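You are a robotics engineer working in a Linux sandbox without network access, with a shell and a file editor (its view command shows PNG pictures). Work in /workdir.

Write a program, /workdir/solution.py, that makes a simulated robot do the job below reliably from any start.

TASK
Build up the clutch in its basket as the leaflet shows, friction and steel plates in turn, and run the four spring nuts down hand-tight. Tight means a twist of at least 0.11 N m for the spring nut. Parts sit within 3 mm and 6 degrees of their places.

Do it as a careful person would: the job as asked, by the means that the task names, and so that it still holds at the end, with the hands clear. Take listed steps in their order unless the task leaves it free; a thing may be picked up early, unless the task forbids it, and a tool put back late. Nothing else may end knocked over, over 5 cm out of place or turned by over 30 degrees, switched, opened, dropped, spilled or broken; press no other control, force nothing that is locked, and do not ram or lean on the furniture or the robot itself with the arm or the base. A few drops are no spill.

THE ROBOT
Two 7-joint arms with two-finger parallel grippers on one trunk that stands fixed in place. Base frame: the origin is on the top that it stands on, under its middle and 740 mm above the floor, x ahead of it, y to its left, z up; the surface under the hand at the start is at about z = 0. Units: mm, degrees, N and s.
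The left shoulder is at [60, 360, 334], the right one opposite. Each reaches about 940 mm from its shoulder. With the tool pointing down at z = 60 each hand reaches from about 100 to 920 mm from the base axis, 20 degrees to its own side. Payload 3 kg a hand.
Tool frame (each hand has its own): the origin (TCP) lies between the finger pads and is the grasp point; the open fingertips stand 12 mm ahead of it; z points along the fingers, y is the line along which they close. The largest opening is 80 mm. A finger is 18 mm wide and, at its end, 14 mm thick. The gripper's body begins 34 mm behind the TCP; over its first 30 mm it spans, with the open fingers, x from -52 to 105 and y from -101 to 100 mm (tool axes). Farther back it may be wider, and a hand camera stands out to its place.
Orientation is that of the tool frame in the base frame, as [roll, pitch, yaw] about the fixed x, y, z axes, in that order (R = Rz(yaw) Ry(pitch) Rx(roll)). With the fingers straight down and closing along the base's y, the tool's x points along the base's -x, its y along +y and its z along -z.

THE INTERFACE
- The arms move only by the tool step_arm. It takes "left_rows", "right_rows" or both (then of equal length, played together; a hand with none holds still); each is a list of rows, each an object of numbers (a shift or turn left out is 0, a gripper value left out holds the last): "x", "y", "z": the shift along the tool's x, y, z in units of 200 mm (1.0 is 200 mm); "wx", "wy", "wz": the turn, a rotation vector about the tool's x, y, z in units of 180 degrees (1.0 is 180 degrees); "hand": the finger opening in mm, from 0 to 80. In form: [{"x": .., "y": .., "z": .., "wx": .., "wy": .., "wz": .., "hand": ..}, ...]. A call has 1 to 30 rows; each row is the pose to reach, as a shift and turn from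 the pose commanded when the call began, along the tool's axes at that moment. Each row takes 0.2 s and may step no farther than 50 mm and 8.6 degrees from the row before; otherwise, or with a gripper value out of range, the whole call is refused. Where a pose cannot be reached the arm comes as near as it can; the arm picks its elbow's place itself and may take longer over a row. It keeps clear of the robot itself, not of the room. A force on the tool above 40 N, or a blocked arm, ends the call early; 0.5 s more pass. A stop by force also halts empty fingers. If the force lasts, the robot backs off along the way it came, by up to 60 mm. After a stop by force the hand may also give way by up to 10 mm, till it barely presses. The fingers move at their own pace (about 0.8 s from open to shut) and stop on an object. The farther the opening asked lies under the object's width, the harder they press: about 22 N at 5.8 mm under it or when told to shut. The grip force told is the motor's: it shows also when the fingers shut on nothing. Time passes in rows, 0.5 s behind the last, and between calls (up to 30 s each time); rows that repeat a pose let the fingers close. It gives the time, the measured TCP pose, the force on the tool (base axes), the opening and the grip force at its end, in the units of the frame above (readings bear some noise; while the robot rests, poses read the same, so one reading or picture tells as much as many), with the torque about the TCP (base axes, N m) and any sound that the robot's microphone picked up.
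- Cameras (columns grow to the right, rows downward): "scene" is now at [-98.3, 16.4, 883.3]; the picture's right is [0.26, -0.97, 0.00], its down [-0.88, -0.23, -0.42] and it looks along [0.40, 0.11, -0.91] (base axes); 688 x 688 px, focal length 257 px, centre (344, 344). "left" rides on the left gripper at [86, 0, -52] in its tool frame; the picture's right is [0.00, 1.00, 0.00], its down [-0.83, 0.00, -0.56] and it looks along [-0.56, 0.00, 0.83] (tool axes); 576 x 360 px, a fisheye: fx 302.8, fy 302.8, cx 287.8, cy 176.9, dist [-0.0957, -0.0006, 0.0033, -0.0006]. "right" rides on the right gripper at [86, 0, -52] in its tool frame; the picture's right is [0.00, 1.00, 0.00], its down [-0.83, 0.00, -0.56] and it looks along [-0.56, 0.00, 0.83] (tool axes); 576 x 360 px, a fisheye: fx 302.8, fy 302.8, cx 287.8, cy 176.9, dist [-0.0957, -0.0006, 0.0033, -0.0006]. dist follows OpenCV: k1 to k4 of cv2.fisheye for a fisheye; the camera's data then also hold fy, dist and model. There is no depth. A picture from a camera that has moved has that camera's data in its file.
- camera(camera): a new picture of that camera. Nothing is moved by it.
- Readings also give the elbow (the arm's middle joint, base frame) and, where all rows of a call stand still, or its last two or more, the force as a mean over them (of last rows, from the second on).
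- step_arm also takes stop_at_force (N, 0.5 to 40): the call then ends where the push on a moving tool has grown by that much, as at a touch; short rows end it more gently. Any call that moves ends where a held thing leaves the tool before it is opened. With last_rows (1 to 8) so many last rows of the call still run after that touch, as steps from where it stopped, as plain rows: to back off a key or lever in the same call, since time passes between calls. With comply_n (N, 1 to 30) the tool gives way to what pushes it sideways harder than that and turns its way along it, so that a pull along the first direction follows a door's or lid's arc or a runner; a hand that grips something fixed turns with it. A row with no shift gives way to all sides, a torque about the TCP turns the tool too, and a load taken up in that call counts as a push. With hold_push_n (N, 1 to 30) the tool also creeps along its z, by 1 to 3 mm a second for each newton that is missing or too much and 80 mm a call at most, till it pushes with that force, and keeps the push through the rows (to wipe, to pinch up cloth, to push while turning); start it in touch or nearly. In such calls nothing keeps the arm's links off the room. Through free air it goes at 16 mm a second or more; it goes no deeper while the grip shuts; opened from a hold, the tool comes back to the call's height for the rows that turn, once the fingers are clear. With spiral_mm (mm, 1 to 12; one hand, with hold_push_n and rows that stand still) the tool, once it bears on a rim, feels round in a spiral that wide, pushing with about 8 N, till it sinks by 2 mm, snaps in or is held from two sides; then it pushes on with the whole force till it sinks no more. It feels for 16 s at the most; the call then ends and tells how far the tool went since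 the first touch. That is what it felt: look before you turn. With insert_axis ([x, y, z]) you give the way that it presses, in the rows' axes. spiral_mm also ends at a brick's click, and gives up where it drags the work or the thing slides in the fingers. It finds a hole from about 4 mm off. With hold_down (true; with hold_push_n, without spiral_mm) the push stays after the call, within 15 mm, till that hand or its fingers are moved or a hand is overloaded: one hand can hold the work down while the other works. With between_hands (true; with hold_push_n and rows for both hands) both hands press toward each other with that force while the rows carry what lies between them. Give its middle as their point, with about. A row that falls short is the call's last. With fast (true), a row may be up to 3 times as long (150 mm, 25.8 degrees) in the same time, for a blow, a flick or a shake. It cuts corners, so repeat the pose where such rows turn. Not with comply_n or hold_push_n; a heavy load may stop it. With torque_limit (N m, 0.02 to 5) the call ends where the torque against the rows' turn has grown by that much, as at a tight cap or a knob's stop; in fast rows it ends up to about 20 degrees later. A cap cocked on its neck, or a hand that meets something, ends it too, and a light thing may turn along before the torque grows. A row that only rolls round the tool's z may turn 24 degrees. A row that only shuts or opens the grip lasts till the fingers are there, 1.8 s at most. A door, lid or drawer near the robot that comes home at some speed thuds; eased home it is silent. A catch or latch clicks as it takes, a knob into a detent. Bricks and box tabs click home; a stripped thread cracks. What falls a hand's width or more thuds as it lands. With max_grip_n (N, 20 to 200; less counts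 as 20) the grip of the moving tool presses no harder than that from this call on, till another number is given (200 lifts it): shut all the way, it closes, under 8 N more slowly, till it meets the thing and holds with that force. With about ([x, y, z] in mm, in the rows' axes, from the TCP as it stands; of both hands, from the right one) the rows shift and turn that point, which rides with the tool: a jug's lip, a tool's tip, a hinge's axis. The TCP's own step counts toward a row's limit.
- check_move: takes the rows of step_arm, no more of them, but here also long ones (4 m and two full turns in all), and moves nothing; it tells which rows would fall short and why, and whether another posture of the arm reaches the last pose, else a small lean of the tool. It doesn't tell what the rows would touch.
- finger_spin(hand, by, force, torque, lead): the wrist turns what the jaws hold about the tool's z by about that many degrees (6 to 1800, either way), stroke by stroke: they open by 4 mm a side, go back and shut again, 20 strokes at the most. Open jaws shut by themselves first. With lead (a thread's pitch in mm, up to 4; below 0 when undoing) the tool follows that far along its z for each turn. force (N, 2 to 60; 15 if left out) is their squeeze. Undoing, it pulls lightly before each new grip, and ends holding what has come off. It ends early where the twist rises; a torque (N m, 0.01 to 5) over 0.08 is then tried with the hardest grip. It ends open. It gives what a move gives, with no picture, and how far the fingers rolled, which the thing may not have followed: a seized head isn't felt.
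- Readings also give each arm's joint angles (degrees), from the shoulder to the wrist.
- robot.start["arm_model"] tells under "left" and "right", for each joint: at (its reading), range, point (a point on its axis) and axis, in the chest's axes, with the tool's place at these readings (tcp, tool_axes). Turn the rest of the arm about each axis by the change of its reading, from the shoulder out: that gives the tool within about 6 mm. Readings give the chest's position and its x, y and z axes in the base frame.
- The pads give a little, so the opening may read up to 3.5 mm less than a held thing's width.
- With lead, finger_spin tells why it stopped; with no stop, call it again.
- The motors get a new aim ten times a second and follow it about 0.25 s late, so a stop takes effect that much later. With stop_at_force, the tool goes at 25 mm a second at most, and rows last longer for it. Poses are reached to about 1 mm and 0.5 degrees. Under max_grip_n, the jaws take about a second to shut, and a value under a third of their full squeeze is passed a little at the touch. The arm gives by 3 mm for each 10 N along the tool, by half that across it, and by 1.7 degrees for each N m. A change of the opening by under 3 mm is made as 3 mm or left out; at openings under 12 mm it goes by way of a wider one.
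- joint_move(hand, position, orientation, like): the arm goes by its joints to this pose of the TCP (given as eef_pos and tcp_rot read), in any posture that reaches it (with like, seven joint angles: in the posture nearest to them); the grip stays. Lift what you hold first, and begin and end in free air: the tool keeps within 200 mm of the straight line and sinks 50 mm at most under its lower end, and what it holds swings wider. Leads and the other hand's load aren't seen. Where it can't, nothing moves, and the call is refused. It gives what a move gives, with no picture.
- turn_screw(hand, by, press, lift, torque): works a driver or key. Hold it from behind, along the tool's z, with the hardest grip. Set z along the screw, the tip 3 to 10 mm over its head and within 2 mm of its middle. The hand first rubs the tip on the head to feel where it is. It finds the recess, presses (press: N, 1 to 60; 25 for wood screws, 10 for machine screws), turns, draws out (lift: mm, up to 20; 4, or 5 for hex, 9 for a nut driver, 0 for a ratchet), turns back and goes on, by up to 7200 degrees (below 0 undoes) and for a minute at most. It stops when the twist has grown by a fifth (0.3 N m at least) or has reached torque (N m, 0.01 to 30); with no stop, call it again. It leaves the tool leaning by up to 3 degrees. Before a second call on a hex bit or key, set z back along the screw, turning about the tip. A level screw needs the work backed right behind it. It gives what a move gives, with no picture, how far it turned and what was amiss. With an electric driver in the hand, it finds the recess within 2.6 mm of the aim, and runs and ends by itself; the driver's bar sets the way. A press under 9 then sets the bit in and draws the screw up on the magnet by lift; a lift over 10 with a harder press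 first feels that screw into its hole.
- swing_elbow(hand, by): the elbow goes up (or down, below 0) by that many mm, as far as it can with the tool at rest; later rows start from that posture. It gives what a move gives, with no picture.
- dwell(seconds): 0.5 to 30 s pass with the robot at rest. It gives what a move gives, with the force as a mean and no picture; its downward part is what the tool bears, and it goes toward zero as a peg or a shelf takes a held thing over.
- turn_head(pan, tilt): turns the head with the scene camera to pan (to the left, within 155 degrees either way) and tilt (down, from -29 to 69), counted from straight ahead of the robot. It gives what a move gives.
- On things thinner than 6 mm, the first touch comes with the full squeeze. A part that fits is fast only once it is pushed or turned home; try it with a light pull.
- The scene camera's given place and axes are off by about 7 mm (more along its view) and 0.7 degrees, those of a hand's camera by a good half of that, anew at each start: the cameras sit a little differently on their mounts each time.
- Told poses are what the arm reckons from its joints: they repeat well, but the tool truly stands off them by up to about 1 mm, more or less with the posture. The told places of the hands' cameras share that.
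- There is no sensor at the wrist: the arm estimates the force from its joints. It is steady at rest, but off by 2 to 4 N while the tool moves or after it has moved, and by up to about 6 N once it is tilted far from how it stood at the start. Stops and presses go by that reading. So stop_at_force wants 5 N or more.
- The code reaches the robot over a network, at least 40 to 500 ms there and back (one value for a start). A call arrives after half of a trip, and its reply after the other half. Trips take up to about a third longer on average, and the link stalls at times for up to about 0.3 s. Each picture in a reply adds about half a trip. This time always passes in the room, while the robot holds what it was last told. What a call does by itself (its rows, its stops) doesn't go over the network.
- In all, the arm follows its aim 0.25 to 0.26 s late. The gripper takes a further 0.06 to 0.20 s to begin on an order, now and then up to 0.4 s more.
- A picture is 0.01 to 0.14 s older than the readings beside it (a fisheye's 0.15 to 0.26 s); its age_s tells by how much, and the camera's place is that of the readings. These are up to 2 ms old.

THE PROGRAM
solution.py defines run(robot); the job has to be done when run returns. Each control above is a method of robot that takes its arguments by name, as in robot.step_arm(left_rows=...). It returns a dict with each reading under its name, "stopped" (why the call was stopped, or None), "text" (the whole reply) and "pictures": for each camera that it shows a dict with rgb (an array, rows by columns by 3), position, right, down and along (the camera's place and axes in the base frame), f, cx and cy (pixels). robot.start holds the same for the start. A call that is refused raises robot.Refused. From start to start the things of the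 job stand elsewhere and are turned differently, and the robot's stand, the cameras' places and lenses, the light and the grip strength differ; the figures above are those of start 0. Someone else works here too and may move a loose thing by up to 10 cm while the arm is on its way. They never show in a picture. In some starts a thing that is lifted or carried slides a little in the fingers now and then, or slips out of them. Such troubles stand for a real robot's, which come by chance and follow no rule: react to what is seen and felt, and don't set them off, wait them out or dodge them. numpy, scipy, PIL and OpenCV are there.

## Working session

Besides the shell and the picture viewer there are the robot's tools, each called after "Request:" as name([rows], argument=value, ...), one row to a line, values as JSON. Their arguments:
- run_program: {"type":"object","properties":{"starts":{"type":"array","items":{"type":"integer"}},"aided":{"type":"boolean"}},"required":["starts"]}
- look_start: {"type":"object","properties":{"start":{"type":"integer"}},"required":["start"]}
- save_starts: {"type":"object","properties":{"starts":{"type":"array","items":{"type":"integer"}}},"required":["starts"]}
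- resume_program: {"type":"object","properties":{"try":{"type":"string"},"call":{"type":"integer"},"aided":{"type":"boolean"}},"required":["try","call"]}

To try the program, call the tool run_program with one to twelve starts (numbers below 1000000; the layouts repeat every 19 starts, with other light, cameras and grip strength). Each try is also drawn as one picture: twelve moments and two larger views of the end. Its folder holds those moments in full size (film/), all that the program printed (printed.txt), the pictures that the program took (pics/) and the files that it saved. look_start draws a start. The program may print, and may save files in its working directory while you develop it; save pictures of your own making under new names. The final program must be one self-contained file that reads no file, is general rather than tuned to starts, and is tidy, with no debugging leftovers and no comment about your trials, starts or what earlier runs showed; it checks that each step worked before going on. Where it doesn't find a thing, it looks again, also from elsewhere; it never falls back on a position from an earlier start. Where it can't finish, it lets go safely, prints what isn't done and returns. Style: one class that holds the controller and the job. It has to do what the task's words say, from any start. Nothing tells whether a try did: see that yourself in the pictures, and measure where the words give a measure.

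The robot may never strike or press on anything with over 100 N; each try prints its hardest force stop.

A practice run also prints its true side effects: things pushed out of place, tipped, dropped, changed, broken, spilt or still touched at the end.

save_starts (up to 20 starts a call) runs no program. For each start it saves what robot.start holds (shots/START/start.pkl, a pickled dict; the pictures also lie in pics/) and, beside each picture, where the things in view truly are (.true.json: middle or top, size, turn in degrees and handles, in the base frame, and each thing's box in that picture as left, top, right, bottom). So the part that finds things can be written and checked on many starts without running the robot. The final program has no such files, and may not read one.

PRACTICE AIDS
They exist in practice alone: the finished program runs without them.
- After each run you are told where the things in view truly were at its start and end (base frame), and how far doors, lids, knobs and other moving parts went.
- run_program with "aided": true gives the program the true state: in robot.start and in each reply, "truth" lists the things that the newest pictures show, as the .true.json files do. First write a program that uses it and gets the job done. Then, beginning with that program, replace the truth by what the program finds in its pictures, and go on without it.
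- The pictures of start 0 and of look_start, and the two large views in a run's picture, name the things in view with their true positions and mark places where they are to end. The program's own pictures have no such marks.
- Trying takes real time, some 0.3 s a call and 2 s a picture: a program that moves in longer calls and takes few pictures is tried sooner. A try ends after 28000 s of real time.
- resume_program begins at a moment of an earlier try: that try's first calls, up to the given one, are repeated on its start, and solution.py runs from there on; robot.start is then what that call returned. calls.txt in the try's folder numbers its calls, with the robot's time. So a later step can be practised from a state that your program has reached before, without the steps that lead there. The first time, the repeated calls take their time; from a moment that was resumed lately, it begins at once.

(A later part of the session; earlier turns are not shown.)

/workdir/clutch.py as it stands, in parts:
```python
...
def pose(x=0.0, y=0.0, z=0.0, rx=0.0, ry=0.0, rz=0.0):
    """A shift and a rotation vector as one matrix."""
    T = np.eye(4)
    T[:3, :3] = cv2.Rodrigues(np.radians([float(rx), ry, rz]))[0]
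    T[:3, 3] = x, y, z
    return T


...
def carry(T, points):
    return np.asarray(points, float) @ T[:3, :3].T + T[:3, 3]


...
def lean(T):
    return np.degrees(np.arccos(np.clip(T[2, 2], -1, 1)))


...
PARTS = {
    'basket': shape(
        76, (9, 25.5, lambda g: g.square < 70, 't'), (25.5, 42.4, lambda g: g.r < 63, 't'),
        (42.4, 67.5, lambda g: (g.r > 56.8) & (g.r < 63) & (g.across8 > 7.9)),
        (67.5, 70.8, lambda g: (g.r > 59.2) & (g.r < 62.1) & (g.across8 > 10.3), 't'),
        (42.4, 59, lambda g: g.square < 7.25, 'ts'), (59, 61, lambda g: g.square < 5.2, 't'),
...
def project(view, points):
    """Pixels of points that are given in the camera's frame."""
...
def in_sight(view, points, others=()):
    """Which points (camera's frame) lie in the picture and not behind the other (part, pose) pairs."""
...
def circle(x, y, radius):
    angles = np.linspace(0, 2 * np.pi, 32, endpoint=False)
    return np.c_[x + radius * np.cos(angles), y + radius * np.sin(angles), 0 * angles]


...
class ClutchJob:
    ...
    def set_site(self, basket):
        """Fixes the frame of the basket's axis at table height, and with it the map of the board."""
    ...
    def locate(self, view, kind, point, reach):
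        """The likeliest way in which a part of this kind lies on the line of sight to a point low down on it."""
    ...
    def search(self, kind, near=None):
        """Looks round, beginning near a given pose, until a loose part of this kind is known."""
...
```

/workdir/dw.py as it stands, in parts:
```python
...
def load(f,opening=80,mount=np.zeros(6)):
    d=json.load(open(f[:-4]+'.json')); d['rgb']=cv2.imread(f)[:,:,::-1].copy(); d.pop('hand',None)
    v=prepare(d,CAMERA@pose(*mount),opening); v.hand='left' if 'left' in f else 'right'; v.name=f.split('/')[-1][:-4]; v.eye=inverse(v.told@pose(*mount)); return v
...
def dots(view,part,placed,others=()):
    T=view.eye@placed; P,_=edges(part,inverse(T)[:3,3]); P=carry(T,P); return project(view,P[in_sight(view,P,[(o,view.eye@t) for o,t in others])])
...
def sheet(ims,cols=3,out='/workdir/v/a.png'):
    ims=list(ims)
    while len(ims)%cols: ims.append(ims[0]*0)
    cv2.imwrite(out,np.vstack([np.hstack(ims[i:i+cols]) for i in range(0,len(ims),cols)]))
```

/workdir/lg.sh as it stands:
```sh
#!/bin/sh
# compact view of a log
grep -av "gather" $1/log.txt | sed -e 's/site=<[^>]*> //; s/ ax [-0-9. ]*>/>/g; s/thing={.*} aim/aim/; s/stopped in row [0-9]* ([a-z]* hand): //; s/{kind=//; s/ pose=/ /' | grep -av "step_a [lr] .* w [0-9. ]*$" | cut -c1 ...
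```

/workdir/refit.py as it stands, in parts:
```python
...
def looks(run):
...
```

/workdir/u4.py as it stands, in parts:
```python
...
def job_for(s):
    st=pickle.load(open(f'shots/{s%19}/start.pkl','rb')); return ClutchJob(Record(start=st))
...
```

```bash
cd /workdir; sh lg.sh runs/024_start3 250 | awk '/== step 13/{f=1} f' | head -24; echo; sh lg.sh runs/024_start7 330 | awk '/== step 17/{f=1} f' | head -20; echo;  sh lg.sh runs/024_start11 300 | awk '/== step 17/{f=1} f' | head -34
```

```text
== step 13 lifter call 257 t 570 cpu 18
   park left [ 11. -12.  39. 165.  17.  26. -11.]
   #259 t577 joint_ l [400.5, 598.5, 400.2] F [0.6, -0.6, -0.5] M [-0.09, 0.03, 0.03] w 31.0 0.0   
   plan  -> {pose=<259.5 -5.5 22.2 yaw 44.9 tilt 0.0> yaw=404.85 pitch=0 width=70 opening=80 cost=12.91 hand=right aim=fit goal=<281.4 130.0 102.9 yaw 134.6 tilt 0.2>}
   seen view262 lifter <259.58 -5.57 13.89 yaw -0.1 lean 0.6> share=0.53 range=137.53}
      truth lifter [260.0, -5.0, 14.0] -90.0 0
   lower right -> -0.14
   pick  -> False
== step 13 lifter call 267 t 593 cpu 19
   #268 check {'right hand would fall short': "row 5, 6, 7, 8 (row 5: the arm would meet the robot's body; short by 0.0 mm and 27.0 degrees; another posture of the arm reaches the last pose)"}
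   park right [ 28.  13.  28. 154. -22.  16.  32.]
   #270 t600 joint_ r [449.4, -449.6, 350.1] F [1.9, 0.8, 0.2] M [0.0, 0.17, 0.11] w 79.6 0.0   
   #271 check {'right hand would fall short': "row 5, 6, 7, 8, 9, 10 (row 5: the arm would meet the robot's body; short by 16.0 mm and 51.0 degrees; another posture of the arm reaches the last pose)"}
   plan  -> {pose=<259.6 -5.6 21.7 yaw -135.1 tilt 0.0> yaw=224.90 pitch=0 width=70 opening=80 cost=25.08 hand=left aim=fit goal=<282.6 129.9 102.6 yaw -45.3 tilt 0.6>}
   new view274 lifter <242.61 -60.07 13.52 yaw 0.4 lean 0.2> share=0.62 range=184.13}
   gone view274 lifter <259.58 -5.57 13.89 yaw -0.1 lean 0.6> share=0.53 range=137.53}
      truth lifter [242.0, -59.0, 14.0] -90.0 0
   pick  -> False
== step 13 lifter call 274 t 607 cpu 19
   park left [ 23.  15.  33. 151. -27.  18. -54.]
   #276 t615 joint_ l [400.2, 598.5, 400.1] F [1.3, 0.7, -1.0] M [-0.12, 0.14, 0.03] w 80.0 0.1   
   plan  -> {pose=<242.6 -60.1 21.6 yaw 135.4 tilt 0.0> yaw=135.41 pitch=0 width=70 opening=80 cost=18.21 hand=right aim=fit goal=<281.4 130.0 102.9 yaw 134.6 tilt 0.2>}
   seen view279 lifter <242.00 -59.80 13.90 yaw 0.3 lean 0.2> share=0.57 range=137.30}
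      truth lifter [242.0, -59.0, 14.0] -90.0 0

== step 17 nut call 424 t 1522 cpu 25
   park right [ 35.  18.  38. 130. -20.  38. -26.]
   #426 t1531 joint_ r [449.9, -449.9, 349.9] F [-0.1, 1.0, 0.4] M [-0.13, -0.14, 0.12] w 28.7 0.1  
   #427 check {'left hand would fall short': 'row 7, 8, 9, 10 (row 7: the arm would meet the other arm; short by 131.0 mm and 3.0 degrees; another posture of the arm reaches the last pose)'}
   #428 check {'left hand would fall short': 'row 6, 7, 8, 9, 10, 12, 13 (row 6: the arm would meet the other arm; short by 28.0 mm and 4.0 degrees; another posture of the arm reaches the last pose)'}
   #429 check {'left hand would fall short': 'row 7, 8, 9, 10 (row 7: the arm would meet the other arm; short by 140.0 mm and 3.0 degrees; another posture of the arm reaches the last pose)'}
   #430 check {'left hand would fall short': 'row 6, 7, 8, 9, 10, 12, 13 (row 6: the arm would meet the other arm; short by 36.0 mm and 6.0 degrees; another posture of the arm reaches the last pose)'}
   #431 check {'left hand would fall short': "row 7, 8, 9, 10, 11, 12 (row 7: the arm would meet the robot's body; short by 81.0 mm and 149.0 degrees; another posture of the arm reaches the last pose)"}
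   #432 check {'left hand would fall short': "row 7, 8, 9, 10, 11, 12 (row 7: the arm would meet the robot's body; short by 77.0 mm and 139.0 degrees; another posture of the arm reaches the last pose)"}
   #433 check {'left hand would fall short': "row 7, 8, 9, 10 (row 7: the arm would meet the robot's body; short by 56.0 mm and 0.0 degrees; another posture of the arm reaches the last pose)"}
   #434 check {'left hand would fall short': 'row 7, 8, 9, 10, 11, 12 (row 7: the arm would meet the other arm; short by 87.0 mm and 159.0 degrees; another posture of the arm reaches the last pose)'}
   #435 check {'left hand would fall short': "row 7, 8, 9, 10, 11, 12 (row 7: the arm would meet the robot's body; short by 71.0 mm and 129.0 degrees; another posture of the arm reaches the last pose)"}
   #436 check {'left hand would fall short': "row 7, 8, 9, 10 (row 7: the arm would meet the robot's body; short by 39.0 mm and 1.0 degrees; another posture of the arm reaches the last pose)"}
   #437 check {'left hand would fall short': 'row 7, 8, 9, 10 (row 7: the arm would meet the other arm; short by 112.0 mm and 1.0 degrees; another posture of the arm reaches the last pose)'}
   #438 check {'left hand would fall short': 'row 6, 7, 8, 9, 10, 11, 12 (row 6: the arm would meet the other arm; short by 11.0 mm and 2.0 degrees; another posture of the arm reaches the last pose)'}
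   #439 check {'left hand would fall short': 'row 7, 8, 9, 10, 12, 13 (row 7: the arm would meet the other arm; short by 46.0 mm and 3.0 degrees; another posture of the arm reaches the last pose)'}
   #440 check {'left hand would fall short': 'row 7, 8, 9, 10, 13, 14 (row 7: the arm would meet the other arm; short by 131.0 mm and 3.0 degrees; another posture of the arm reaches the last pose)'}
   #441 check {'left hand would fall short': "row 7, 8, 9, 10 (row 7: the arm would meet the robot's body; short by 29.0 mm and 1.0 degrees; another posture of the arm reaches the last pose)"}
   #442 check {'left hand would fall short': 'row 6, 7, 8, 9, 10, 11, 12, 13 (row 6: the arm would meet the other arm; short by 28.0 mm and 4.0 degrees; another posture of the arm reaches the last pose)'}
   #443 check {'left hand would fall short': 'row 7, 8, 9, 10, 11 (row 7: the arm would meet the other arm; short by 140.0 mm and 3.0 degrees; another posture of the arm reaches the last pose)'}

== step 17 nut call 476 t 1492 cpu 31
   park right [ 67.  17.   1. 127.   1.  37.  70.]
   #478 t1501 joint_ r [449.3, -449.7, 350.2] F [-0.6, -0.2, 1.2] M [0.01, -0.09, 0.03] w 28.8 0.0  
   plan  -> {pose=<301.3 -307.1 15.0 yaw -88.1 tilt 0.0> yaw=271.90 pitch=0 width=15 opening=28 cost=14.24 hand=left aim=lay goal=<431.4 -110.1 24.0 yaw -60.0 tilt 0.0>}
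   gone view482 nut <301.27 -307.07 8.00 yaw 1.9 lean 89.9> share=0.29 range=172.21}
      truth nut [304.0, -307.0, 8.0] -179.0 90
   pick  -> False
== step 17 nut call 482 t 1512 cpu 32
   park left [ 46.  54.  30.  85. -32.  50.  -1.]
   #485 t1525 joint_ l [400.5, 598.9, 399.9] F [0.4, -1.5, 0.2] M [0.16, 0.03, -0.04] w 27.6 0.1  
   new view487 nut <303.91 -307.79 7.96 yaw 3.5 lean 90.3> share=0.39 range=274.86}
   new view487 nut <298.7 -177.4 16.4 yaw 0.8 tilt 0.2> share=0.49 range=262.07}
   park right [  5.   4.  20. 140.  -1.  76.   1.]
   #489 t1535 joint_ r [450.1, -449.7, 350.1] F [-1.0, -0.1, 0.9] M [-0.02, -0.19, -0.1] w 79.9 0.0  
   plan  -> {pose=<303.9 -307.8 14.9 yaw -86.5 tilt 0.0> yaw=273.54 pitch=0 width=15 opening=28 cost=14.28 hand=left aim=lay goal=<431.4 -110.1 24.0 yaw -60.0 tilt 0.0>}
   gone view493 nut <303.91 -307.79 7.96 yaw 3.5 lean 90.3> share=0.39 range=274.86}
      truth nut [304.0, -307.0, 8.0] -179.0 90
   pick  -> False
== step 17 nut call 493 t 1547 cpu 34
   park left [ 46.  54.  30.  84. -32.  50.  -0.]
   #496 t1560 joint_ l [400.4, 598.1, 400.4] F [-1.5, -2.2, 0.0] M [0.34, -0.24, -0.12] w 27.6 0.1  
   plan  -> {pose=<300.5 -170.1 24.3 yaw 75.8 tilt 47.0> yaw=75.75 pitch=47 width=16 opening=29 cost=21.43 hand=right aim=lay goal=<459.4 -196.5 27.0 yaw 90.0 tilt 33.0>}
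   seen view499 nut <298.1 -176.2 16.4 yaw 0.3 tilt 0.1> share=0.47 range=160.83}
      truth nut [304.0, -307.0, 8.0] -179.0 90
   lower right -> -0.47
   pick  -> False
== step 17 nut call 504 t 1573 cpu 35
   plan  -> {pose=<296.1 -168.9 24.3 yaw 105.3 tilt 47.0> yaw=105.26 pitch=47 width=16 opening=29 cost=22.28 hand=right aim=lay goal=<459.4 -196.6 27.0 yaw 90.0 tilt 33.0>}
   seen view507 nut <298.1 -176.6 16.4 yaw -0.0 tilt 0.0> share=0.49 range=162.40}
      truth nut [304.0, -307.0, 8.0] -179.0 90
   lower right -> 0.33
   pick  -> False
== step 17 nut call 512 t 1586 cpu 35
   plan  -> {pose=<303.5 -171.2 24.7 yaw 45.0 tilt 47.0> yaw=44.98 pitch=47 width=16 opening=29 cost=23.38 hand=right aim=lay goal=<459.4 -197.0 27.1 yaw 90.0 tilt 33.0>}
```

```bash
cd /workdir; awk '/== step 13/{f=1} f' runs/024_start3/log.txt | cut -c1-260 | sed -n '2,12p;30,52p'; grep -a "nut" runs/024_start7/log.txt | grep -a "new\|gone" | cut -c1-200;  grep -a "nut" runs/024_start11/log.txt | grep -a "new\|gone" | cut -c1-200 | head -20
```

```text
   park left [ 11. -12.  39. 165.  17.  26. -11.]
   #259 t577 joint_ l [400.5, 598.5, 400.2] F [0.6, -0.6, -0.5] M [-0.09, 0.03, 0.03] w 31.0 0.0   
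   plan  -> {pose=<259.5 -5.5 22.2 yaw 44.9 tilt 0.0> yaw=404.85 pitch=0 width=70 opening=80 cost=12.91 hand=right thing={kind=lifter pose=<259.55 -5.45 14.17 yaw 89.9 lean 0.2 ax 0.00 -0.00> share=0.60 range=154.27} aim=fit goal=<281.4 130.0 102.9 yaw 134.6 t
   seen view262 {kind=lifter pose=<259.58 -5.57 13.89 yaw -0.1 lean 0.6 ax -0.01 -0.01> share=0.53 range=137.53}
      truth lifter [260.0, -5.0, 14.0] -90.0 0
   #264 t587 step_a r [259.5, -5.8, 21.6] F [1.0, 1.2, 0.1] M [-0.01, -0.03, 0.13] w 79.5 0.0   
   lower right -> -0.14
   #265 t589 step_a r [259.3, -5.6, 21.5] F [1.1, 1.0, -0.2] M [-0.03, -0.01, 0.13] w 0.0 31.2   
   #266 t591 step_a r [259.3, -5.6, 21.5] F [1.1, 1.0, -0.2] M [-0.02, -0.01, 0.13] w 79.6 0.1   
   pick  -> False
== step 13 lifter call 267 t 593 cpu 19
   #282 t628 step_a r [242.1, -60.4, 21.9] F [-0.3, 0.8, -1.3] M [-0.06, -0.11, 0.05] w 69.1 42.4   
   measure_hold  -> <-0.7 0.5 7.6 yaw 135.1 tilt 0.2>
   pick  -> True
   #286 t634 step_a r [280.7, 130.5, 121.6] F [0.8, 2.9, -0.6] M [-0.24, 0.01, 0.06] w 39.3 0.0  stopped in row 3 (right hand): the held thing left the tool; the commanded pose is now the measured one 
   #287 t636 step_a r [281.0, 130.4, 121.5] F [1.2, 2.8, -0.8] M [-0.22, 0.04, 0.08] w 80.0 0.1   
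   insert right -> False
== step 13 lifter call 289 t 638 cpu 20
   #292 t645 step_a r [185.4, 153.2, 189.9] F [3.2, 1.8, 0.2] M [-0.08, 0.29, 0.13] w 80.0 0.0   {'right hand out of reach, approached as far as the arm can': 'row 5 (row 5: the arm would meet the other arm; short by 7.0 mm and 1.0 degrees)'}
   park right [ 38.  11.  12. 134.  -2.  60.   2.]
   #299 t660 joint_ r [448.9, -449.9, 349.9] F [0.8, 0.3, -1.5] M [-0.06, 0.08, 0.01] w 80.0 0.0   
   park left [  4.  -8.  56. 145.   6.  70.  -6.]
   #303 t674 joint_ l [400.6, 598.7, 399.8] F [-0.8, -0.6, 0.3] M [-0.06, -0.14, 0.02] w 80.0 0.2   
   park right [ 29.   4.  43. 140.  -2.  77.   2.]
   #307 t687 joint_ r [450.0, -450.1, 350.3] F [1.2, 1.9, -2.3] M [-0.19, 0.05, -0.01] w 80.0 0.1   
   park left [ -9.   2.  34. 142.  -1.  72.   1.]
   #311 t698 joint_ l [401.0, 599.0, 400.0] F [1.3, 0.2, -0.6] M [-0.18, 0.22, -0.05] w 80.0 0.0   
   #316 t709 step_a r [99.1, -27.8, 144.2] F [2.5, 1.5, 0.1] M [-0.09, 0.04, 0.06] w 80.0 0.1   {'right hand out of reach, approached as far as the arm can': "row 7 (row 7: the arm would meet the robot's body; short by 11.0 mm and 2.0 degrees)"}
   park right [ 35.   2.  48. 147.  -2.  62.   1.]
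   #319 t716 joint_ r [449.1, -450.2, 350.0] F [0.3, 2.9, -0.3] M [-0.2, 0.0, 0.08] w 80.0 0.0   
   park left [-14.  14.  26. 126.  -5.  76.   4.]
   #323 t726 joint_ l [400.2, 598.1, 399.9] F [1.2, 0.3, 0.0] M [-0.06, 0.07, -0.09] w 80.0 0.1   
   park right [ -2.   4.  12. 142.  -1.  54.   1.]
   #329 t738 joint_ r [449.0, -449.7, 349.5] F [1.0, 1.8, -3.1] M [-0.03, -0.06, 0.16] w 80.0 0.0   
   new view4 {kind=nut pose=<188.18 -102.48 16.46 yaw 0.0 lean 0.1 ax -0.00 0.00> share=0.76 range=309.57}
   new view4 {kind=nut pose=<100.39 -171.13 7.49 yaw 0.2 lean 0.0 ax 0.00 0.00> share=0.69 range=344.48}
   new view4 {kind=nut pose=<129.86 -243.35 7.50 yaw -0.1 lean 0.1 ax 0.00 0.00> share=0.67 range=318.43}
   new view4 {kind=nut pose=<172.71 -279.94 16.40 yaw 0.1 lean 0.0 ax -0.00 0.00> share=0.69 range=288.83}
   new view4 {kind=nut pose=<230.58 -206.97 16.42 yaw -0.1 lean 0.1 ax 0.00 -0.00> share=0.80 range=273.89}
   new view4 {kind=nut pose=<282.65 -260.97 16.43 yaw 0.1 lean 0.1 ax 0.00 0.00> share=0.72 range=260.26}
   new view4 {kind=nut pose=<119.55 -242.90 7.47 yaw 0.0 lean 0.0 ax 0.00 0.00> share=0.71 range=336.79}
   new view4 {kind=nut pose=<303.90 -307.66 7.98 yaw 3.1 lean 90.3 ax 1.00 0.05> share=0.40 range=274.81}
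   gone view207 {kind=nut pose=<303.90 -307.66 7.98 yaw 3.1 lean 90.3 ax 1.00 0.05> share=0.40 range=274.81}
   new view306 {kind=nut pose=<304.26 -307.39 7.93 yaw 84.9 lean 89.9 ax 0.09 1.00> share=0.45 range=251.11}
   gone view482 {kind=nut pose=<301.27 -307.07 8.00 yaw 1.9 lean 89.9 ax 1.00 0.03> share=0.29 range=172.21}
   new view487 {kind=nut pose=<303.91 -307.79 7.96 yaw 3.5 lean 90.3 ax 1.00 0.06> share=0.39 range=274.86}
   new view487 {kind=nut pose=<298.7 -177.4 16.4 yaw 0.8 tilt 0.2> share=0.49 range=262.07}
   gone view493 {kind=nut pose=<303.91 -307.79 7.96 yaw 3.5 lean 90.3 ax 1.00 0.06> share=0.39 range=274.86}
   gone view526 {kind=nut pose=<298.8 -178.0 16.4 yaw 0.1 tilt 0.1> share=0.51 range=162.55}
   new view531 {kind=nut pose=<303.66 -308.11 7.98 yaw 2.1 lean 90.3 ax 1.00 0.04> share=0.40 range=274.66}
   new view531 {kind=nut pose=<298.1 -178.5 16.4 yaw 1.6 tilt 0.2> share=0.51 range=261.56}
   gone view537 {kind=nut pose=<303.66 -308.11 7.98 yaw 2.1 lean 90.3 ax 1.00 0.04> share=0.40 range=274.66}
   new view567 {kind=nut pose=<287.78 -171.74 16.99 yaw -154.9 lean 89.9 ax -0.91 -0.42> share=0.25 range=117.54}
   gone view567 {kind=nut pose=<297.6 -177.3 16.4 yaw 0.2 tilt 0.1> share=0.49 range=162.18}
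   new view579 {kind=nut pose=<303.21 -306.17 7.87 yaw -89.2 lean 90.0 ax 0.01 -1.00> share=0.61 range=191.26}
   gone view579 {kind=nut pose=<293.70 -178.21 17.09 yaw -125.9 lean 89.9 ax -0.59 -0.81> share=0.25 range=148.61}
   gone view585 {kind=nut pose=<303.21 -306.17 7.87 yaw -89.2 lean 90.0 ax 0.01 -1.00> share=0.61 range=191.26}
   new view590 {kind=nut pose=<303.85 -308.11 7.98 yaw 2.8 lean 90.3 ax 1.00 0.05> share=0.41 range=275.06}
```

```bash
cd /workdir; cat refit.py | head -30; grep -a "plan" runs/024_start11/log.txt | sed -n '14,26p' | sed 's/thing={kind=//; s/ ax [-0-9. ]*>/>/g; s/share=.*} aim/aim/' | cut -c1-270; grep -a "plan" runs/024_start7/log.txt | sed -n '14,28p' | sed 's/thing={kind=//; s/ ax [-0-9. ]*>/>/g; s/share=.*} aim/aim/' | cut -c1-270
```

```text
"""bundle adjustment of apparent model dimensions against rounded truth"""
from dw import *
import scipy.linalg, os
NAMES['clutch basket']='basket'
def looks(run):
    f=open(f'runs/{run}/looks.pkl','rb'); L=[]
    while 1:
        try: L.append(pickle.load(f))
        except EOFError: break
    files={}
    for j in sorted(glob.glob(f'runs/{run}/pics/*.json')):
        d=json.load(open(j)); files[tuple(np.round(d['position'],1))]=j[:-5]+'.png'
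    for l in L: l['file']=files[tuple(np.round(l['position'],1))]
    return L
def tpose(kind,c,yaw,tilt):
    T=pose(*c,rz=yaw)
    h=PARTS[kind].height/2
    if kind=='basket': T[2,3]=h
    elif c[2]<39.5 and not tilt: T[2,3]=min((0,9,16),key=lambda l:abs(l+h-c[2]))+h
    elif kind=='hub': T[2,3]-=0.25
    return T
def dataset(runs):
    D=[]
    for s in (6,7,11,13,16,17):
        for c in ('left','right'):
            for f in sorted(glob.glob(f'runs/014_start{s}/pics/*_{c}.png'))[1:]:
                th=[(k,p,y,t,(s,k,tuple(p))) for k,p,y,t in TR[s] if t==0 and k!='nut']
                th.append(('basket',np.array([282,232 if s==7 else 130,40]),0,0,(s,'basket')))
                D.append(dict(file=f,cam=(s,c),mount=MOUNTS[s,c],width=80,things=th))
    for run in runs:
   plan  -> {pose=<436.4 -109.6 26.4 yaw -150.1 tilt 28.0> yaw=209.89 pitch=-28 width=17.30 opening=31.00 cost=28.59 hand=left spring pose=<432.19 -112.03 17.34 yaw 29.9 lean 89.7> aim=stand goal=<431.2 41.8 28.7 yaw -90.0 tilt 52.0>}
   plan  -> {pose=<431.8 45.2 35.6 yaw 91.9 tilt 0.0> yaw=91.88 pitch=0 width=17.30 opening=31.00 cost=0.07 hand=right spring pose=<431.79 45.21 21.14 yaw 1.9 lean 0.2> aim=fit goal=<263.3 148.5 92.6 yaw 135.0 tilt 0.2>}
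   plan  -> {pose=<214.0 -314.0 21.5 yaw -179.4 tilt 0.0> yaw=180.56 pitch=0 width=24 opening=37.70 cost=38.67 hand=left spring pose=<213.99 -314.04 8.57 yaw 90.6 lean 90.2> aim=lay goal=<459.4 -190.1 31.0 yaw -60.0 tilt 0.0>}
   plan  -> {pose=<459.2 -190.9 28.5 yaw 28.6 tilt 0.0> yaw=28.61 pitch=0 width=17.30 opening=31.00 cost=8.69 hand=right spring pose=<459.19 -190.93 17.94 yaw 28.6 lean 89.9> aim=lay goal=<431.4 -110.1 28.6 yaw 30.0 tilt 0.0>}
   plan  -> {pose=<435.8 -107.4 26.5 yaw -150.0 tilt 28.0> yaw=210.04 pitch=-28 width=17.30 opening=31.00 cost=27.80 hand=right spring pose=<431.64 -109.82 17.41 yaw 30.0 lean 90.1> aim=stand goal=<431.3 -22.0 28.7 yaw 90.0 tilt 52.0>}
   plan  -> {pose=<430.9 -27.5 35.5 yaw 75.7 tilt 0.0> yaw=75.69 pitch=0 width=17.30 opening=31.00 cost=0.00 hand=right spring pose=<430.92 -27.54 21.03 yaw 0.7 lean 0.2> aim=fit goal=<299.4 111.2 92.6 yaw 135.0 tilt 0.2>}
   plan  -> {pose=<259.2 -5.2 21.9 yaw 45.1 tilt 0.0> yaw=405.10 pitch=0 width=70 opening=80 cost=12.96 hand=right lifter pose=<259.16 -5.20 13.82 yaw 90.1 lean 0.2> aim=fit goal=<281.4 129.8 102.9 yaw 133.6 tilt 0.2>}
   plan  -> {pose=<283.5 -259.5 31.0 yaw 60.1 tilt 30.0> yaw=60.12 pitch=30 width=16 opening=29 cost=12.00 hand=right nut pose=<282.65 -260.96 16.09 yaw 0.1 lean 0.3> aim=stand goal=<460.3 -188.6 31.4 yaw 60.0 tilt 30.0>}
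   plan  -> {pose=<459.0 -189.4 28.3 yaw 74.1 tilt 0.0> yaw=74.06 pitch=0 width=16 opening=29 cost=7.37 hand=right nut pose=<459.03 -189.42 16.39 yaw -0.9 lean 0.4> aim=fit goal=<300.0 148.2 114.0 yaw 135.1 tilt 0.4>}
   plan  -> {pose=<231.5 -205.6 30.8 yaw 59.9 tilt 30.0> yaw=59.93 pitch=30 width=16 opening=29 cost=12.24 hand=right nut pose=<230.60 -207.06 16.00 yaw -0.1 lean 0.6> aim=stand goal=<432.2 -108.6 31.4 yaw 60.0 tilt 30.0>}
   plan  -> {pose=<431.0 -109.1 28.3 yaw 73.9 tilt 0.0> yaw=73.94 pitch=0 width=16 opening=29 cost=5.79 hand=right nut pose=<431.04 -109.11 16.30 yaw -1.1 lean 0.3> aim=fit goal=<262.9 111.7 114.1 yaw 135.1 tilt 0.3>}
   plan  -> {pose=<118.6 -240.7 21.9 yaw 90.3 tilt 52.0> yaw=90.34 pitch=52 width=16 opening=29 cost=20.86 hand=right nut pose=<118.65 -243.34 7.47 yaw 0.3 lean 0.0> aim=stand goal=<432.7 -107.8 31.0 yaw 60.0 tilt 52.0>}
   plan  -> {pose=<430.7 -109.0 28.3 yaw 75.8 tilt 0.0> yaw=75.81 pitch=0 width=16 opening=29 cost=5.81 hand=right nut pose=<430.73 -108.95 16.33 yaw 0.8 lean 0.0> aim=fit goal=<263.4 148.7 114.1 yaw 135.0 tilt 0.0>}
   plan  -> {pose=<383.2 -31.2 35.3 yaw 74.9 tilt 0.0> yaw=74.85 pitch=0 width=17.30 opening=31.00 cost=3.55 hand=right spring pose=<383.18 -31.17 20.82 yaw -0.1 lean 0.1> aim=fit goal=<214.9 112.0 92.6 yaw 134.8 tilt 0.1>}
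   plan  -> {pose=<140.8 -196.2 26.5 yaw -119.3 tilt 0.0> yaw=240.69 pitch=0 width=17.30 opening=31.00 cost=14.01 hand=left spring pose=<140.78 -196.17 12.04 yaw 0.7 lean 0.3> aim=stand goal=<382.3 -30.8 35.5 yaw -90.0 tilt 0.0>}
   plan  -> {pose=<382.3 -30.7 35.4 yaw 75.2 tilt 0.0> yaw=75.16 pitch=0 width=17.30 opening=31.00 cost=3.57 hand=right spring pose=<382.28 -30.70 20.90 yaw 0.2 lean 0.2> aim=fit goal=<215.0 148.5 92.6 yaw 134.8 tilt 0.2>}
   plan  -> {pose=<107.6 -97.6 26.4 yaw -90.0 tilt 0.0> yaw=269.99 pitch=0 width=17.30 opening=31.00 cost=19.47 hand=left spring pose=<107.58 -97.65 11.96 yaw -0.0 lean 0.3> aim=fit goal=<251.5 111.6 92.5 yaw -45.2 tilt 0.3>}
   plan  -> {pose=<211.0 -5.2 22.1 yaw 44.8 tilt 0.0> yaw=404.82 pitch=0 width=70 opening=80 cost=15.73 hand=right lifter pose=<210.98 -5.16 13.99 yaw 89.8 lean 0.2> aim=fit goal=<233.2 130.5 102.9 yaw 134.8 tilt 0.2>}
   plan  -> {pose=<188.0 -102.2 28.4 yaw 105.1 tilt 0.0> yaw=105.11 pitch=0 width=16 opening=29 cost=37.42 hand=right nut pose=<188.00 -102.23 16.45 yaw 0.1 lean 0.1> aim=fit goal=<251.7 148.2 114.1 yaw 134.8 tilt 0.1>}
   plan  -> {pose=<100.1 -171.0 19.5 yaw -119.6 tilt 0.0> yaw=240.36 pitch=0 width=16 opening=29 cost=14.00 hand=left nut pose=<100.14 -171.03 7.50 yaw 0.4 lean 0.0> aim=stand goal=<382.3 -30.8 28.5 yaw -90.0 tilt 0.0>}
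   plan  -> {pose=<382.7 -31.2 28.3 yaw 74.7 tilt 0.0> yaw=74.73 pitch=0 width=16 opening=29 cost=4.49 hand=right nut pose=<382.65 -31.24 16.33 yaw -0.3 lean 0.1> aim=fit goal=<215.2 111.6 114.1 yaw 134.8 tilt 0.1>}
   plan  -> {pose=<174.0 -277.6 30.9 yaw 60.1 tilt 52.0> yaw=60.07 pitch=52 width=16 opening=29 cost=20.90 hand=right nut pose=<172.71 -279.94 16.40 yaw 0.1 lean 0.0> aim=stand goal=<382.3 -28.1 31.0 yaw 90.0 tilt 52.0>}
   plan  -> {pose=<382.9 -31.2 28.2 yaw 73.8 tilt 0.0> yaw=73.79 pitch=0 width=16 opening=29 cost=4.50 hand=right nut pose=<382.88 -31.20 16.23 yaw -1.2 lean 0.2> aim=fit goal=<214.4 147.6 114.1 yaw 134.8 tilt 0.2>}
   plan  -> {pose=<129.6 -240.9 24.0 yaw 87.0 tilt 52.0> yaw=447.00 pitch=52 width=15 opening=28 cost=40.94 hand=right nut pose=<129.50 -243.62 7.81 yaw 177.0 lean 89.9> aim=lay goal=<372.9 54.8 29.1 yaw -30.0 tilt 0.0>}
   plan  -> None
   plan  -> None
```

```bash
cd /workdir; grep -an "129\.[0-9]* -24" runs/024_start7/log.txt | sed 's/thing={kind=//' | cut -c1-200;  awk '/== step 17/{f=1} f' runs/024_start7/log.txt | grep -av "check {" | cut -c1-220 | head -30; grep -a END runs/024_start7/log.txt | grep -ao "('spring nut[^)]*)"; grep -a END runs/024_start11/log.txt | grep -ao "('spring nut[^)]*)"
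cat > vw.py <<'E'
from refit import looks
from dw import *
def getview(l):
    v=load(l['file'],l['width'],l['mount']); v.eye=l['eye']; v.name='%d%s'%(l['n'],l['hand'][0]); return v
def crop(v,p,size=320,rad=32,items=()):
    c=project(v,carry(v.eye,p)); d=np.linalg.norm(carry(v.eye,p)); s=size/(2*rad*v.f/d)
    M=np.array([[-s,0,size/2+s*c[0]],[0,-s,size/2+s*c[1]]])
    im=cv2.warpAffine(v.rgb[:,:,::-1].astype(np.float32),M,(size,size),flags=cv2.INTER_CUBIC)
    im=np.clip(im/max(np.percentile(im,99),1)*255,0,255); im=np.ascontiguousarray((255*(im/255)**0.75).astype(np.uint8))
    for k,(part,T) in enumerate(items):
        for q in dots(v,part,T)@M[:,:2].T+M[:,2]: cv2.circle(im,tuple(np.rint(q*16).astype(int)),12,[(0,255,0),(255,255,0),(255,0,255)][k%3],-1,cv2.LINE_AA,4)
    cv2.putText(im,v.name+' d%d'%d,(4,14),0,0.45,(0,255,255),1); return im
def near(run,p,maxd=300,ns=None):
    out=[]
    for l in looks(run):
        q=carry(l['eye'],p)
        if (ns is None or l['n'] in ns) and np.linalg.norm(q)<maxd and q[2]>0.62*np.linalg.norm(q): out.append(getview(l))
    return out
E
grep -n "__main__" refit.py
```

```text
19:   new view4 {kind=nut pose=<129.86 -243.35 7.50 yaw -0.1 lean 0.1 ax 0.00 0.00> share=0.67 range=318.43}
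624:   plan  -> {pose=<129.6 -240.9 24.0 yaw 87.0 tilt 52.0> yaw=447.00 pitch=52 width=15 opening=28 cost=40.94 hand=right nut pose=<129.50 -243.62 7.81 yaw 177.0 lean 89.9 ax -1.00 0.05> share=0.45 r
626:   seen view447 {kind=nut pose=<129.58 -244.07 8.00 yaw -88.6 lean 90.3 ax 0.03 -1.00> share=0.34 range=157.55}
== step 17 nut call 424 t 1522 cpu 25
   park right [ 35.  18.  38. 130. -20.  38. -26.]
   #425 t1530 step_a r [450.9, -449.9, 350.0] F [0.5, 1.1, -0.1] M [-0.15, 0.13, 0.13] w 28.7 0.0  
   #426 t1531 joint_ r [449.9, -449.9, 349.9] F [-0.1, 1.0, 0.4] M [-0.13, -0.14, 0.12] w 28.7 0.1  
   plan  -> {pose=<129.6 -240.9 24.0 yaw 87.0 tilt 52.0> yaw=447.00 pitch=52 width=15 opening=28 cost=40.94 hand=right thing={kind=nut pose=<129.50 -243.62 7.81 yaw 177.0 lean 89.9 ax -1.00 0.05> share=0.45 range=185.62}
   #446 t1546 step_a r [129.4, -241.4, 73.6] F [0.6, 0.7, 1.4] M [-0.15, 0.01, 0.32] w 53.7 0.0  
   seen view447 {kind=nut pose=<129.58 -244.07 8.00 yaw -88.6 lean 90.3 ax 0.03 -1.00> share=0.34 range=157.55}
      truth nut [214.0, 112.0, 102.0] -111.0 0
   pick  -> False
== step 17 nut call 447 t 1546 cpu 26
   park right [ 26.   7.  43. 168. -20.  60.   3.]
   #448 t1552 step_a r [449.9, -450.1, 349.4] F [0.1, 0.2, 1.8] M [-0.09, 0.08, 0.03] w 53.7 0.0  
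   #449 t1553 joint_ r [449.9, -450.1, 349.4] F [0.1, 0.3, 1.9] M [-0.09, 0.09, 0.04] w 53.7 0.1  
   plan  -> None
   plan  -> None
END [('thrust washer', [232.0, 129.0, 45.0], -96.0, 0), ('clutch hub', [233.0, 130.0, 76.0], -91.0, 0), ('friction plate', [232.0, 130.0, 61.0], -91.0, 0), ('steel plate', [232.0, 130.0, 54.0], -91.0, 0), ('friction plat
('spring nut', [214.0, 112.0, 102.0], -111.0, 0)
('spring nut', [304.0, -307.0, 8.0], -179.0, 90)
60:if __name__=='__main__':
```

```bash
cd /workdir; cat > w1.py <<'E'
from vw import *
ims=[]
p=np.array([129.6,-243.5,8.]); V=near('024_start7',p,340); print([v.name for v in V]); ims+=[crop(v,p,240,24) for v in (V[:2]+V[-3:])]
p=np.array([304,-307.,8.]); V=near('024_start11',p,290); print([v.name for v in V]); ims+=[crop(v,p,240,24) for v in V[:10]]
sheet(ims,5)
E
python w1.py
```

```text
['4r', '6r', '198r', '226r', '230r', '257l', '261l', '290l', '294l', '350l', '354l', '394r', '398r', '447r']
['4r', '196l', '207l', '211l', '296l', '300l', '306l', '370r', '374r', '380r', '404r', '408r', '446r', '456r', '482l', '487r', '493l', '499r', '507r', '515r', '526l', '531r', '537l', '543r', '551r', '559r', '567r', '573r', '579r', '585l', '590r', '596l']
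```

View /workdir/v/a.png

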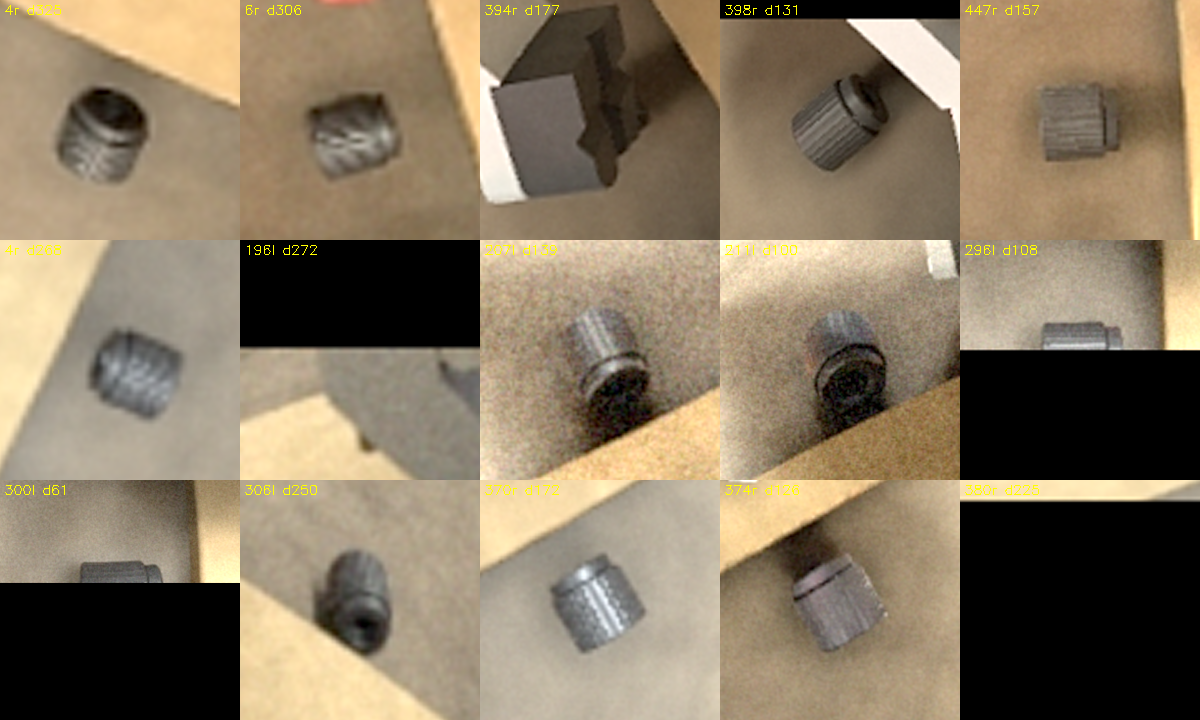

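```bash
cd /workdir; cat > w2.py <<'E'
from vw import *
ims=[]
p=np.array([304,-307.,8.]); V=near('024_start11',p,290,(482,493,499,526,537,567,579,585,596,408)); 
T=pose(304,-307,7.9,rz=-89)@pose(ry=90)
ims+=[crop(v,p,240,20,[(PARTS['nut'],T)]) for v in V]
for run,p,ns in (('024_start0',(309.7,-243,16.5),(329,333)),('024_start0',(301,148.5,102),(359,492,509)),):
    ims+=[crop(v,np.array(p),240,20) for v in near(run,np.array(p),300,ns)]
sheet(ims,5)
E
python w2.py
cat > w3.py <<'E'
import re,sys,numpy as np
for run in sys.argv[1:]:
    L=open(f'runs/{run}/log.txt',errors='ignore').read().split('\n')
    for a,b in zip(L,L[1:]):
        if a.startswith('   sight') and 'truth' in b:
            p=np.array(re.search(r'<(\S+) (\S+) (\S+) yaw',a).groups(),float); t=np.array(re.search(r'\[(.*?), (.*?), (.*?)\]',b).groups(),float); tilt=float(b.split()[-1])
            if 1.8<np.linalg.norm(p-t)<20 or tilt>2: print(run,a[9:130],b[10:])
E
python w3.py 024_start0 024_start3 024_start7 024_start11
```

```text
024_start7 view284 moved [ 1.2 -0.3  0.4  0.7  0.5 -0.2] <215.82 148.28 78.49 yaw -0.4 lean 0.8 ax 0.01 -0.01> [0.66 0.63 0.43] site h spring [214.0, 149.0, 78.0] -85.0 0
024_start11 view282 moved [-0.   0.1  0.3  0.1  0.4 -0. ] <262.76 148.15 120.72 yaw 42.4 lean 0.5 ax 0.01 0.00> [0.45 0.59 0.45] site h spring [264.0, 148.0, 121.0] 56.0 179
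024_start11 view286 moved [ 0.   0.1 -0.3  1.1  0.7 -0.1] <263.51 148.90 77.84 yaw -1.3 lean 1.3 ax 0.01 -0.02> [0.52 0.6  0.45] site h spring [264.0, 149.0, 78.0] 56.0 180
024_start11 view391 moved [-0.3  0.1  0.3  0.1  0.1 -0. ] <298.44 148.45 117.82 yaw 61.0 lean 0.6 ax -0.00 -0.01> [0.39 0.59 0.5  0.5 h nut [304.0, -307.0, 8.0] -179.0 90
024_start11 view401 moved [-0.  -0.8 -0.3 -1.1 -1.4  0.1] <300.17 147.31 101.84 yaw -1.1 lean 1.7 ax -0.02 0.02> [0.56 0.58 0.39 0.48 h nut [304.0, -307.0, 8.0] -179.0 90
024_start11 view425 moved [-0.3  0.1  0.1  0.   0.  -0. ] <261.12 111.05 117.11 yaw 61.0 lean 0.5 ax -0.00 -0.01> [0.43 0.58 0.57 0.4 h nut [304.0, -307.0, 8.0] -179.0 90
024_start11 view434 moved [ 0.1  0.5 -0.4 -0.  -1.2 -0.1] <263.07 111.97 101.75 yaw -1.0 lean 1.2 ax -0.02 0.00> [0.47 0.47 0.39 0.42 h nut [304.0, -307.0, 8.0] -179.0 90
024_start11 view467 moved [-0.2  0.2  0.6 -0.2 -0.3 -0. ] <263.36 148.47 117.43 yaw 58.7 lean 0.4 ax -0.00 -0.01> [0.4  0.63 0.4  0.4 h nut [304.0, -307.0, 8.0] -179.0 90
024_start11 view476 moved [-0.4 -0.  -0.   0.1 -0.7  0. ] <263.28 148.70 102.09 yaw -1.0 lean 0.7 ax -0.01 -0.00> [0.47 0.48 0.   0.3 h nut [304.0, -307.0, 8.0] -179.0 90
```

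View /workdir/v/a.png

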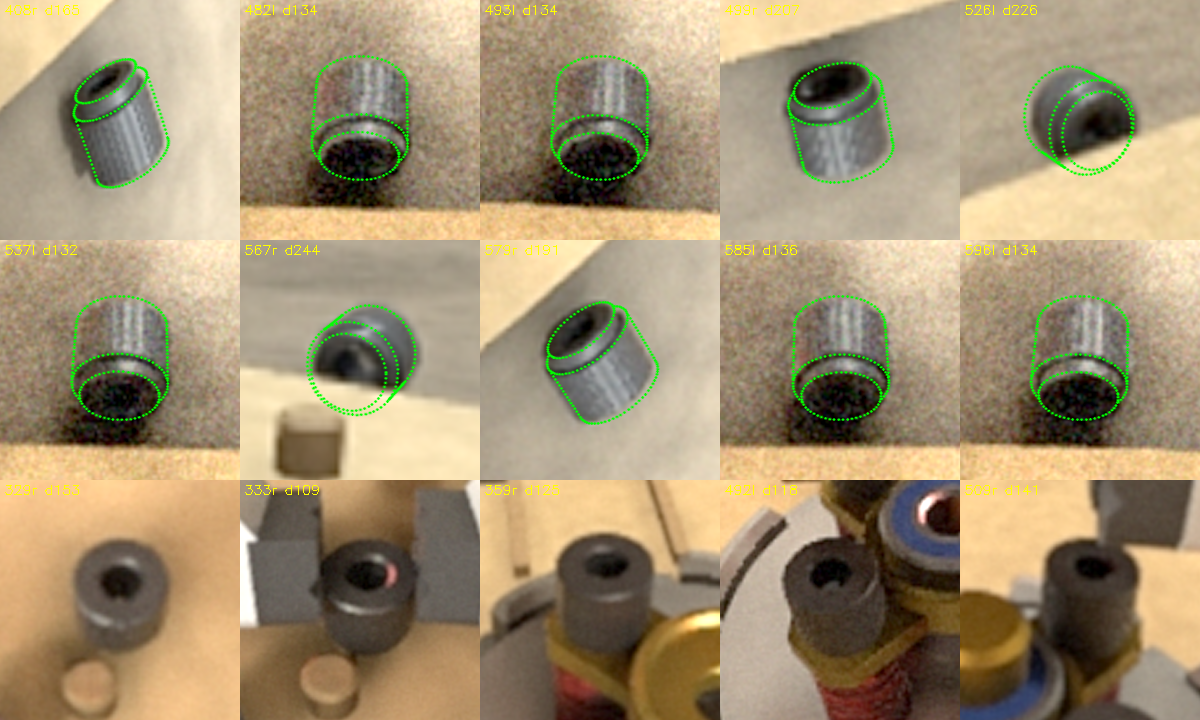

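```bash
cd /workdir; cat > w4.py <<'E'
# test set of small parts: (look, kind, true pose)
from vw import *
import clutch
D=[]
LY={'024_start11':pose(303.7,-306.8,7.9,rz=-89)@pose(ry=90),'024_start7':pose(129.5,-243.6,7.9,rz=177)@pose(ry=90)}
for run in ('024_start0','024_start3','024_start7','024_start11'):
    LL=looks(run)
    for i,l in enumerate(LL):
        if l['site'] is None or l['load']: continue
        c=[('nut',LY[run])] if run in LY else []
        c+=[(t.kind,t.pose) for t in (LL[min(i+1,len(LL)-1)]['loose']) if PARTS[t.kind].radius<15 and t.range<170 and not(t.kind=='nut' and lean(t.pose)>20) and any(np.linalg.norm(t.pose[:3,3]-u.pose[:3,3])<3 for u in l['loose'])]
        for k,T in c:
            q=carry(l['eye'],T[:3,3]); d=np.linalg.norm(q)
            if d<(330 if lean(T)>20 else 170) and q[2]>0.62*d and d>125:
                v=getview(l)
                if np.mean(in_sight(v,carry(v.eye@T,PARTS[k].points)))>0.97: D.append((run,l,k,T,d))
pickle.dump(D,open('small.pkl','wb')); print(len(D),sum(lean(d[3])>20 and d[2]=='nut' for d in D))
E
python w4.py
cat > w5.py <<'E'
from vw import *
from u4 import job_for
D=pickle.load(open('small.pkl','rb')); j=job_for(0); res={}
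t0=time.process_time()
for run,l,k,T,d in D:
    if not(k=='nut' and lean(T)>20) and l['n']%3: continue
    j.set_site(l['site']); v=getview(l); f=j.locate(v,k,T[:3,3]+[1.5,-1,0],6)
    ang=np.degrees(np.arccos(np.clip(f.pose[:3,2]@T[:3,2],-1,1))); ang=min(ang,180-ang) if k=='spring' else ang
    e=np.linalg.norm(f.pose[:3,3]-T[:3,3]); key=(k,'lying' if 20<lean(T)<160 else 'up','far' if d>200 else 'near')
    res.setdefault(key,[]).append((ang<15 and e<3,f.share,e))
    if len(sys.argv)>1 and (ang>15 or e>3): print(run,v.name,k,'d%.0f ang %.0f e %.1f share %.2f'%(d,ang,e,f.share))
for key,r in sorted(res.items()):
    r=np.array(r,float); print(key,'ok %d/%d'%(r[:,0].sum(),len(r)),'share',np.percentile(r[:,1],[0,25,50]),'err',np.median(r[:,2]).round(2))
print(time.process_time()-t0)
E
python w5.py 1
```

```text
123 26
024_start7 290l nut d267 ang 91 e 1.1 share 0.34
024_start7 447r nut d158 ang 94 e 0.5 share 0.34
024_start11 306l nut d251 ang 174 e 0.8 share 0.45
024_start11 370r nut d173 ang 90 e 0.4 share 0.29
024_start11 417r bearing d150 ang 0 e 8.8 share 0.03
024_start11 446r nut d260 ang 90 e 4.5 share 0.38
024_start11 459r bearing d151 ang 0 e 9.4 share 0.03
024_start11 487r nut d275 ang 93 e 1.0 share 0.39
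024_start11 526l nut d226 ang 176 e 1.5 share 0.41
024_start11 531r nut d274 ang 91 e 1.3 share 0.41
024_start11 567r nut d244 ang 179 e 3.2 share 0.39
024_start11 567r bearing d134 ang 0 e 8.1 share 0.07
024_start11 590r nut d275 ang 92 e 1.3 share 0.41
('bearing', 'up', 'near') ok 2/5 share [0.03 0.03 0.07] err 8.11
('nut', 'lying', 'far') ok 7/15 share [0.34 0.4  0.45] err 1.02
('nut', 'lying', 'near') ok 9/11 share [0.18 0.23 0.25] err 0.49
('nut', 'up', 'near') ok 14/14 share [0.44 0.62 0.67] err 0.0
('pin', 'up', 'near') ok 4/4 share [0.56 0.57 0.6 ] err 0.39
('spring', 'lying', 'near') ok 4/4 share [0.36 0.41 0.52] err 0.01
('spring', 'up', 'near') ok 12/12 share [0.57 0.7  0.73] err 0.01
8.004630724
```

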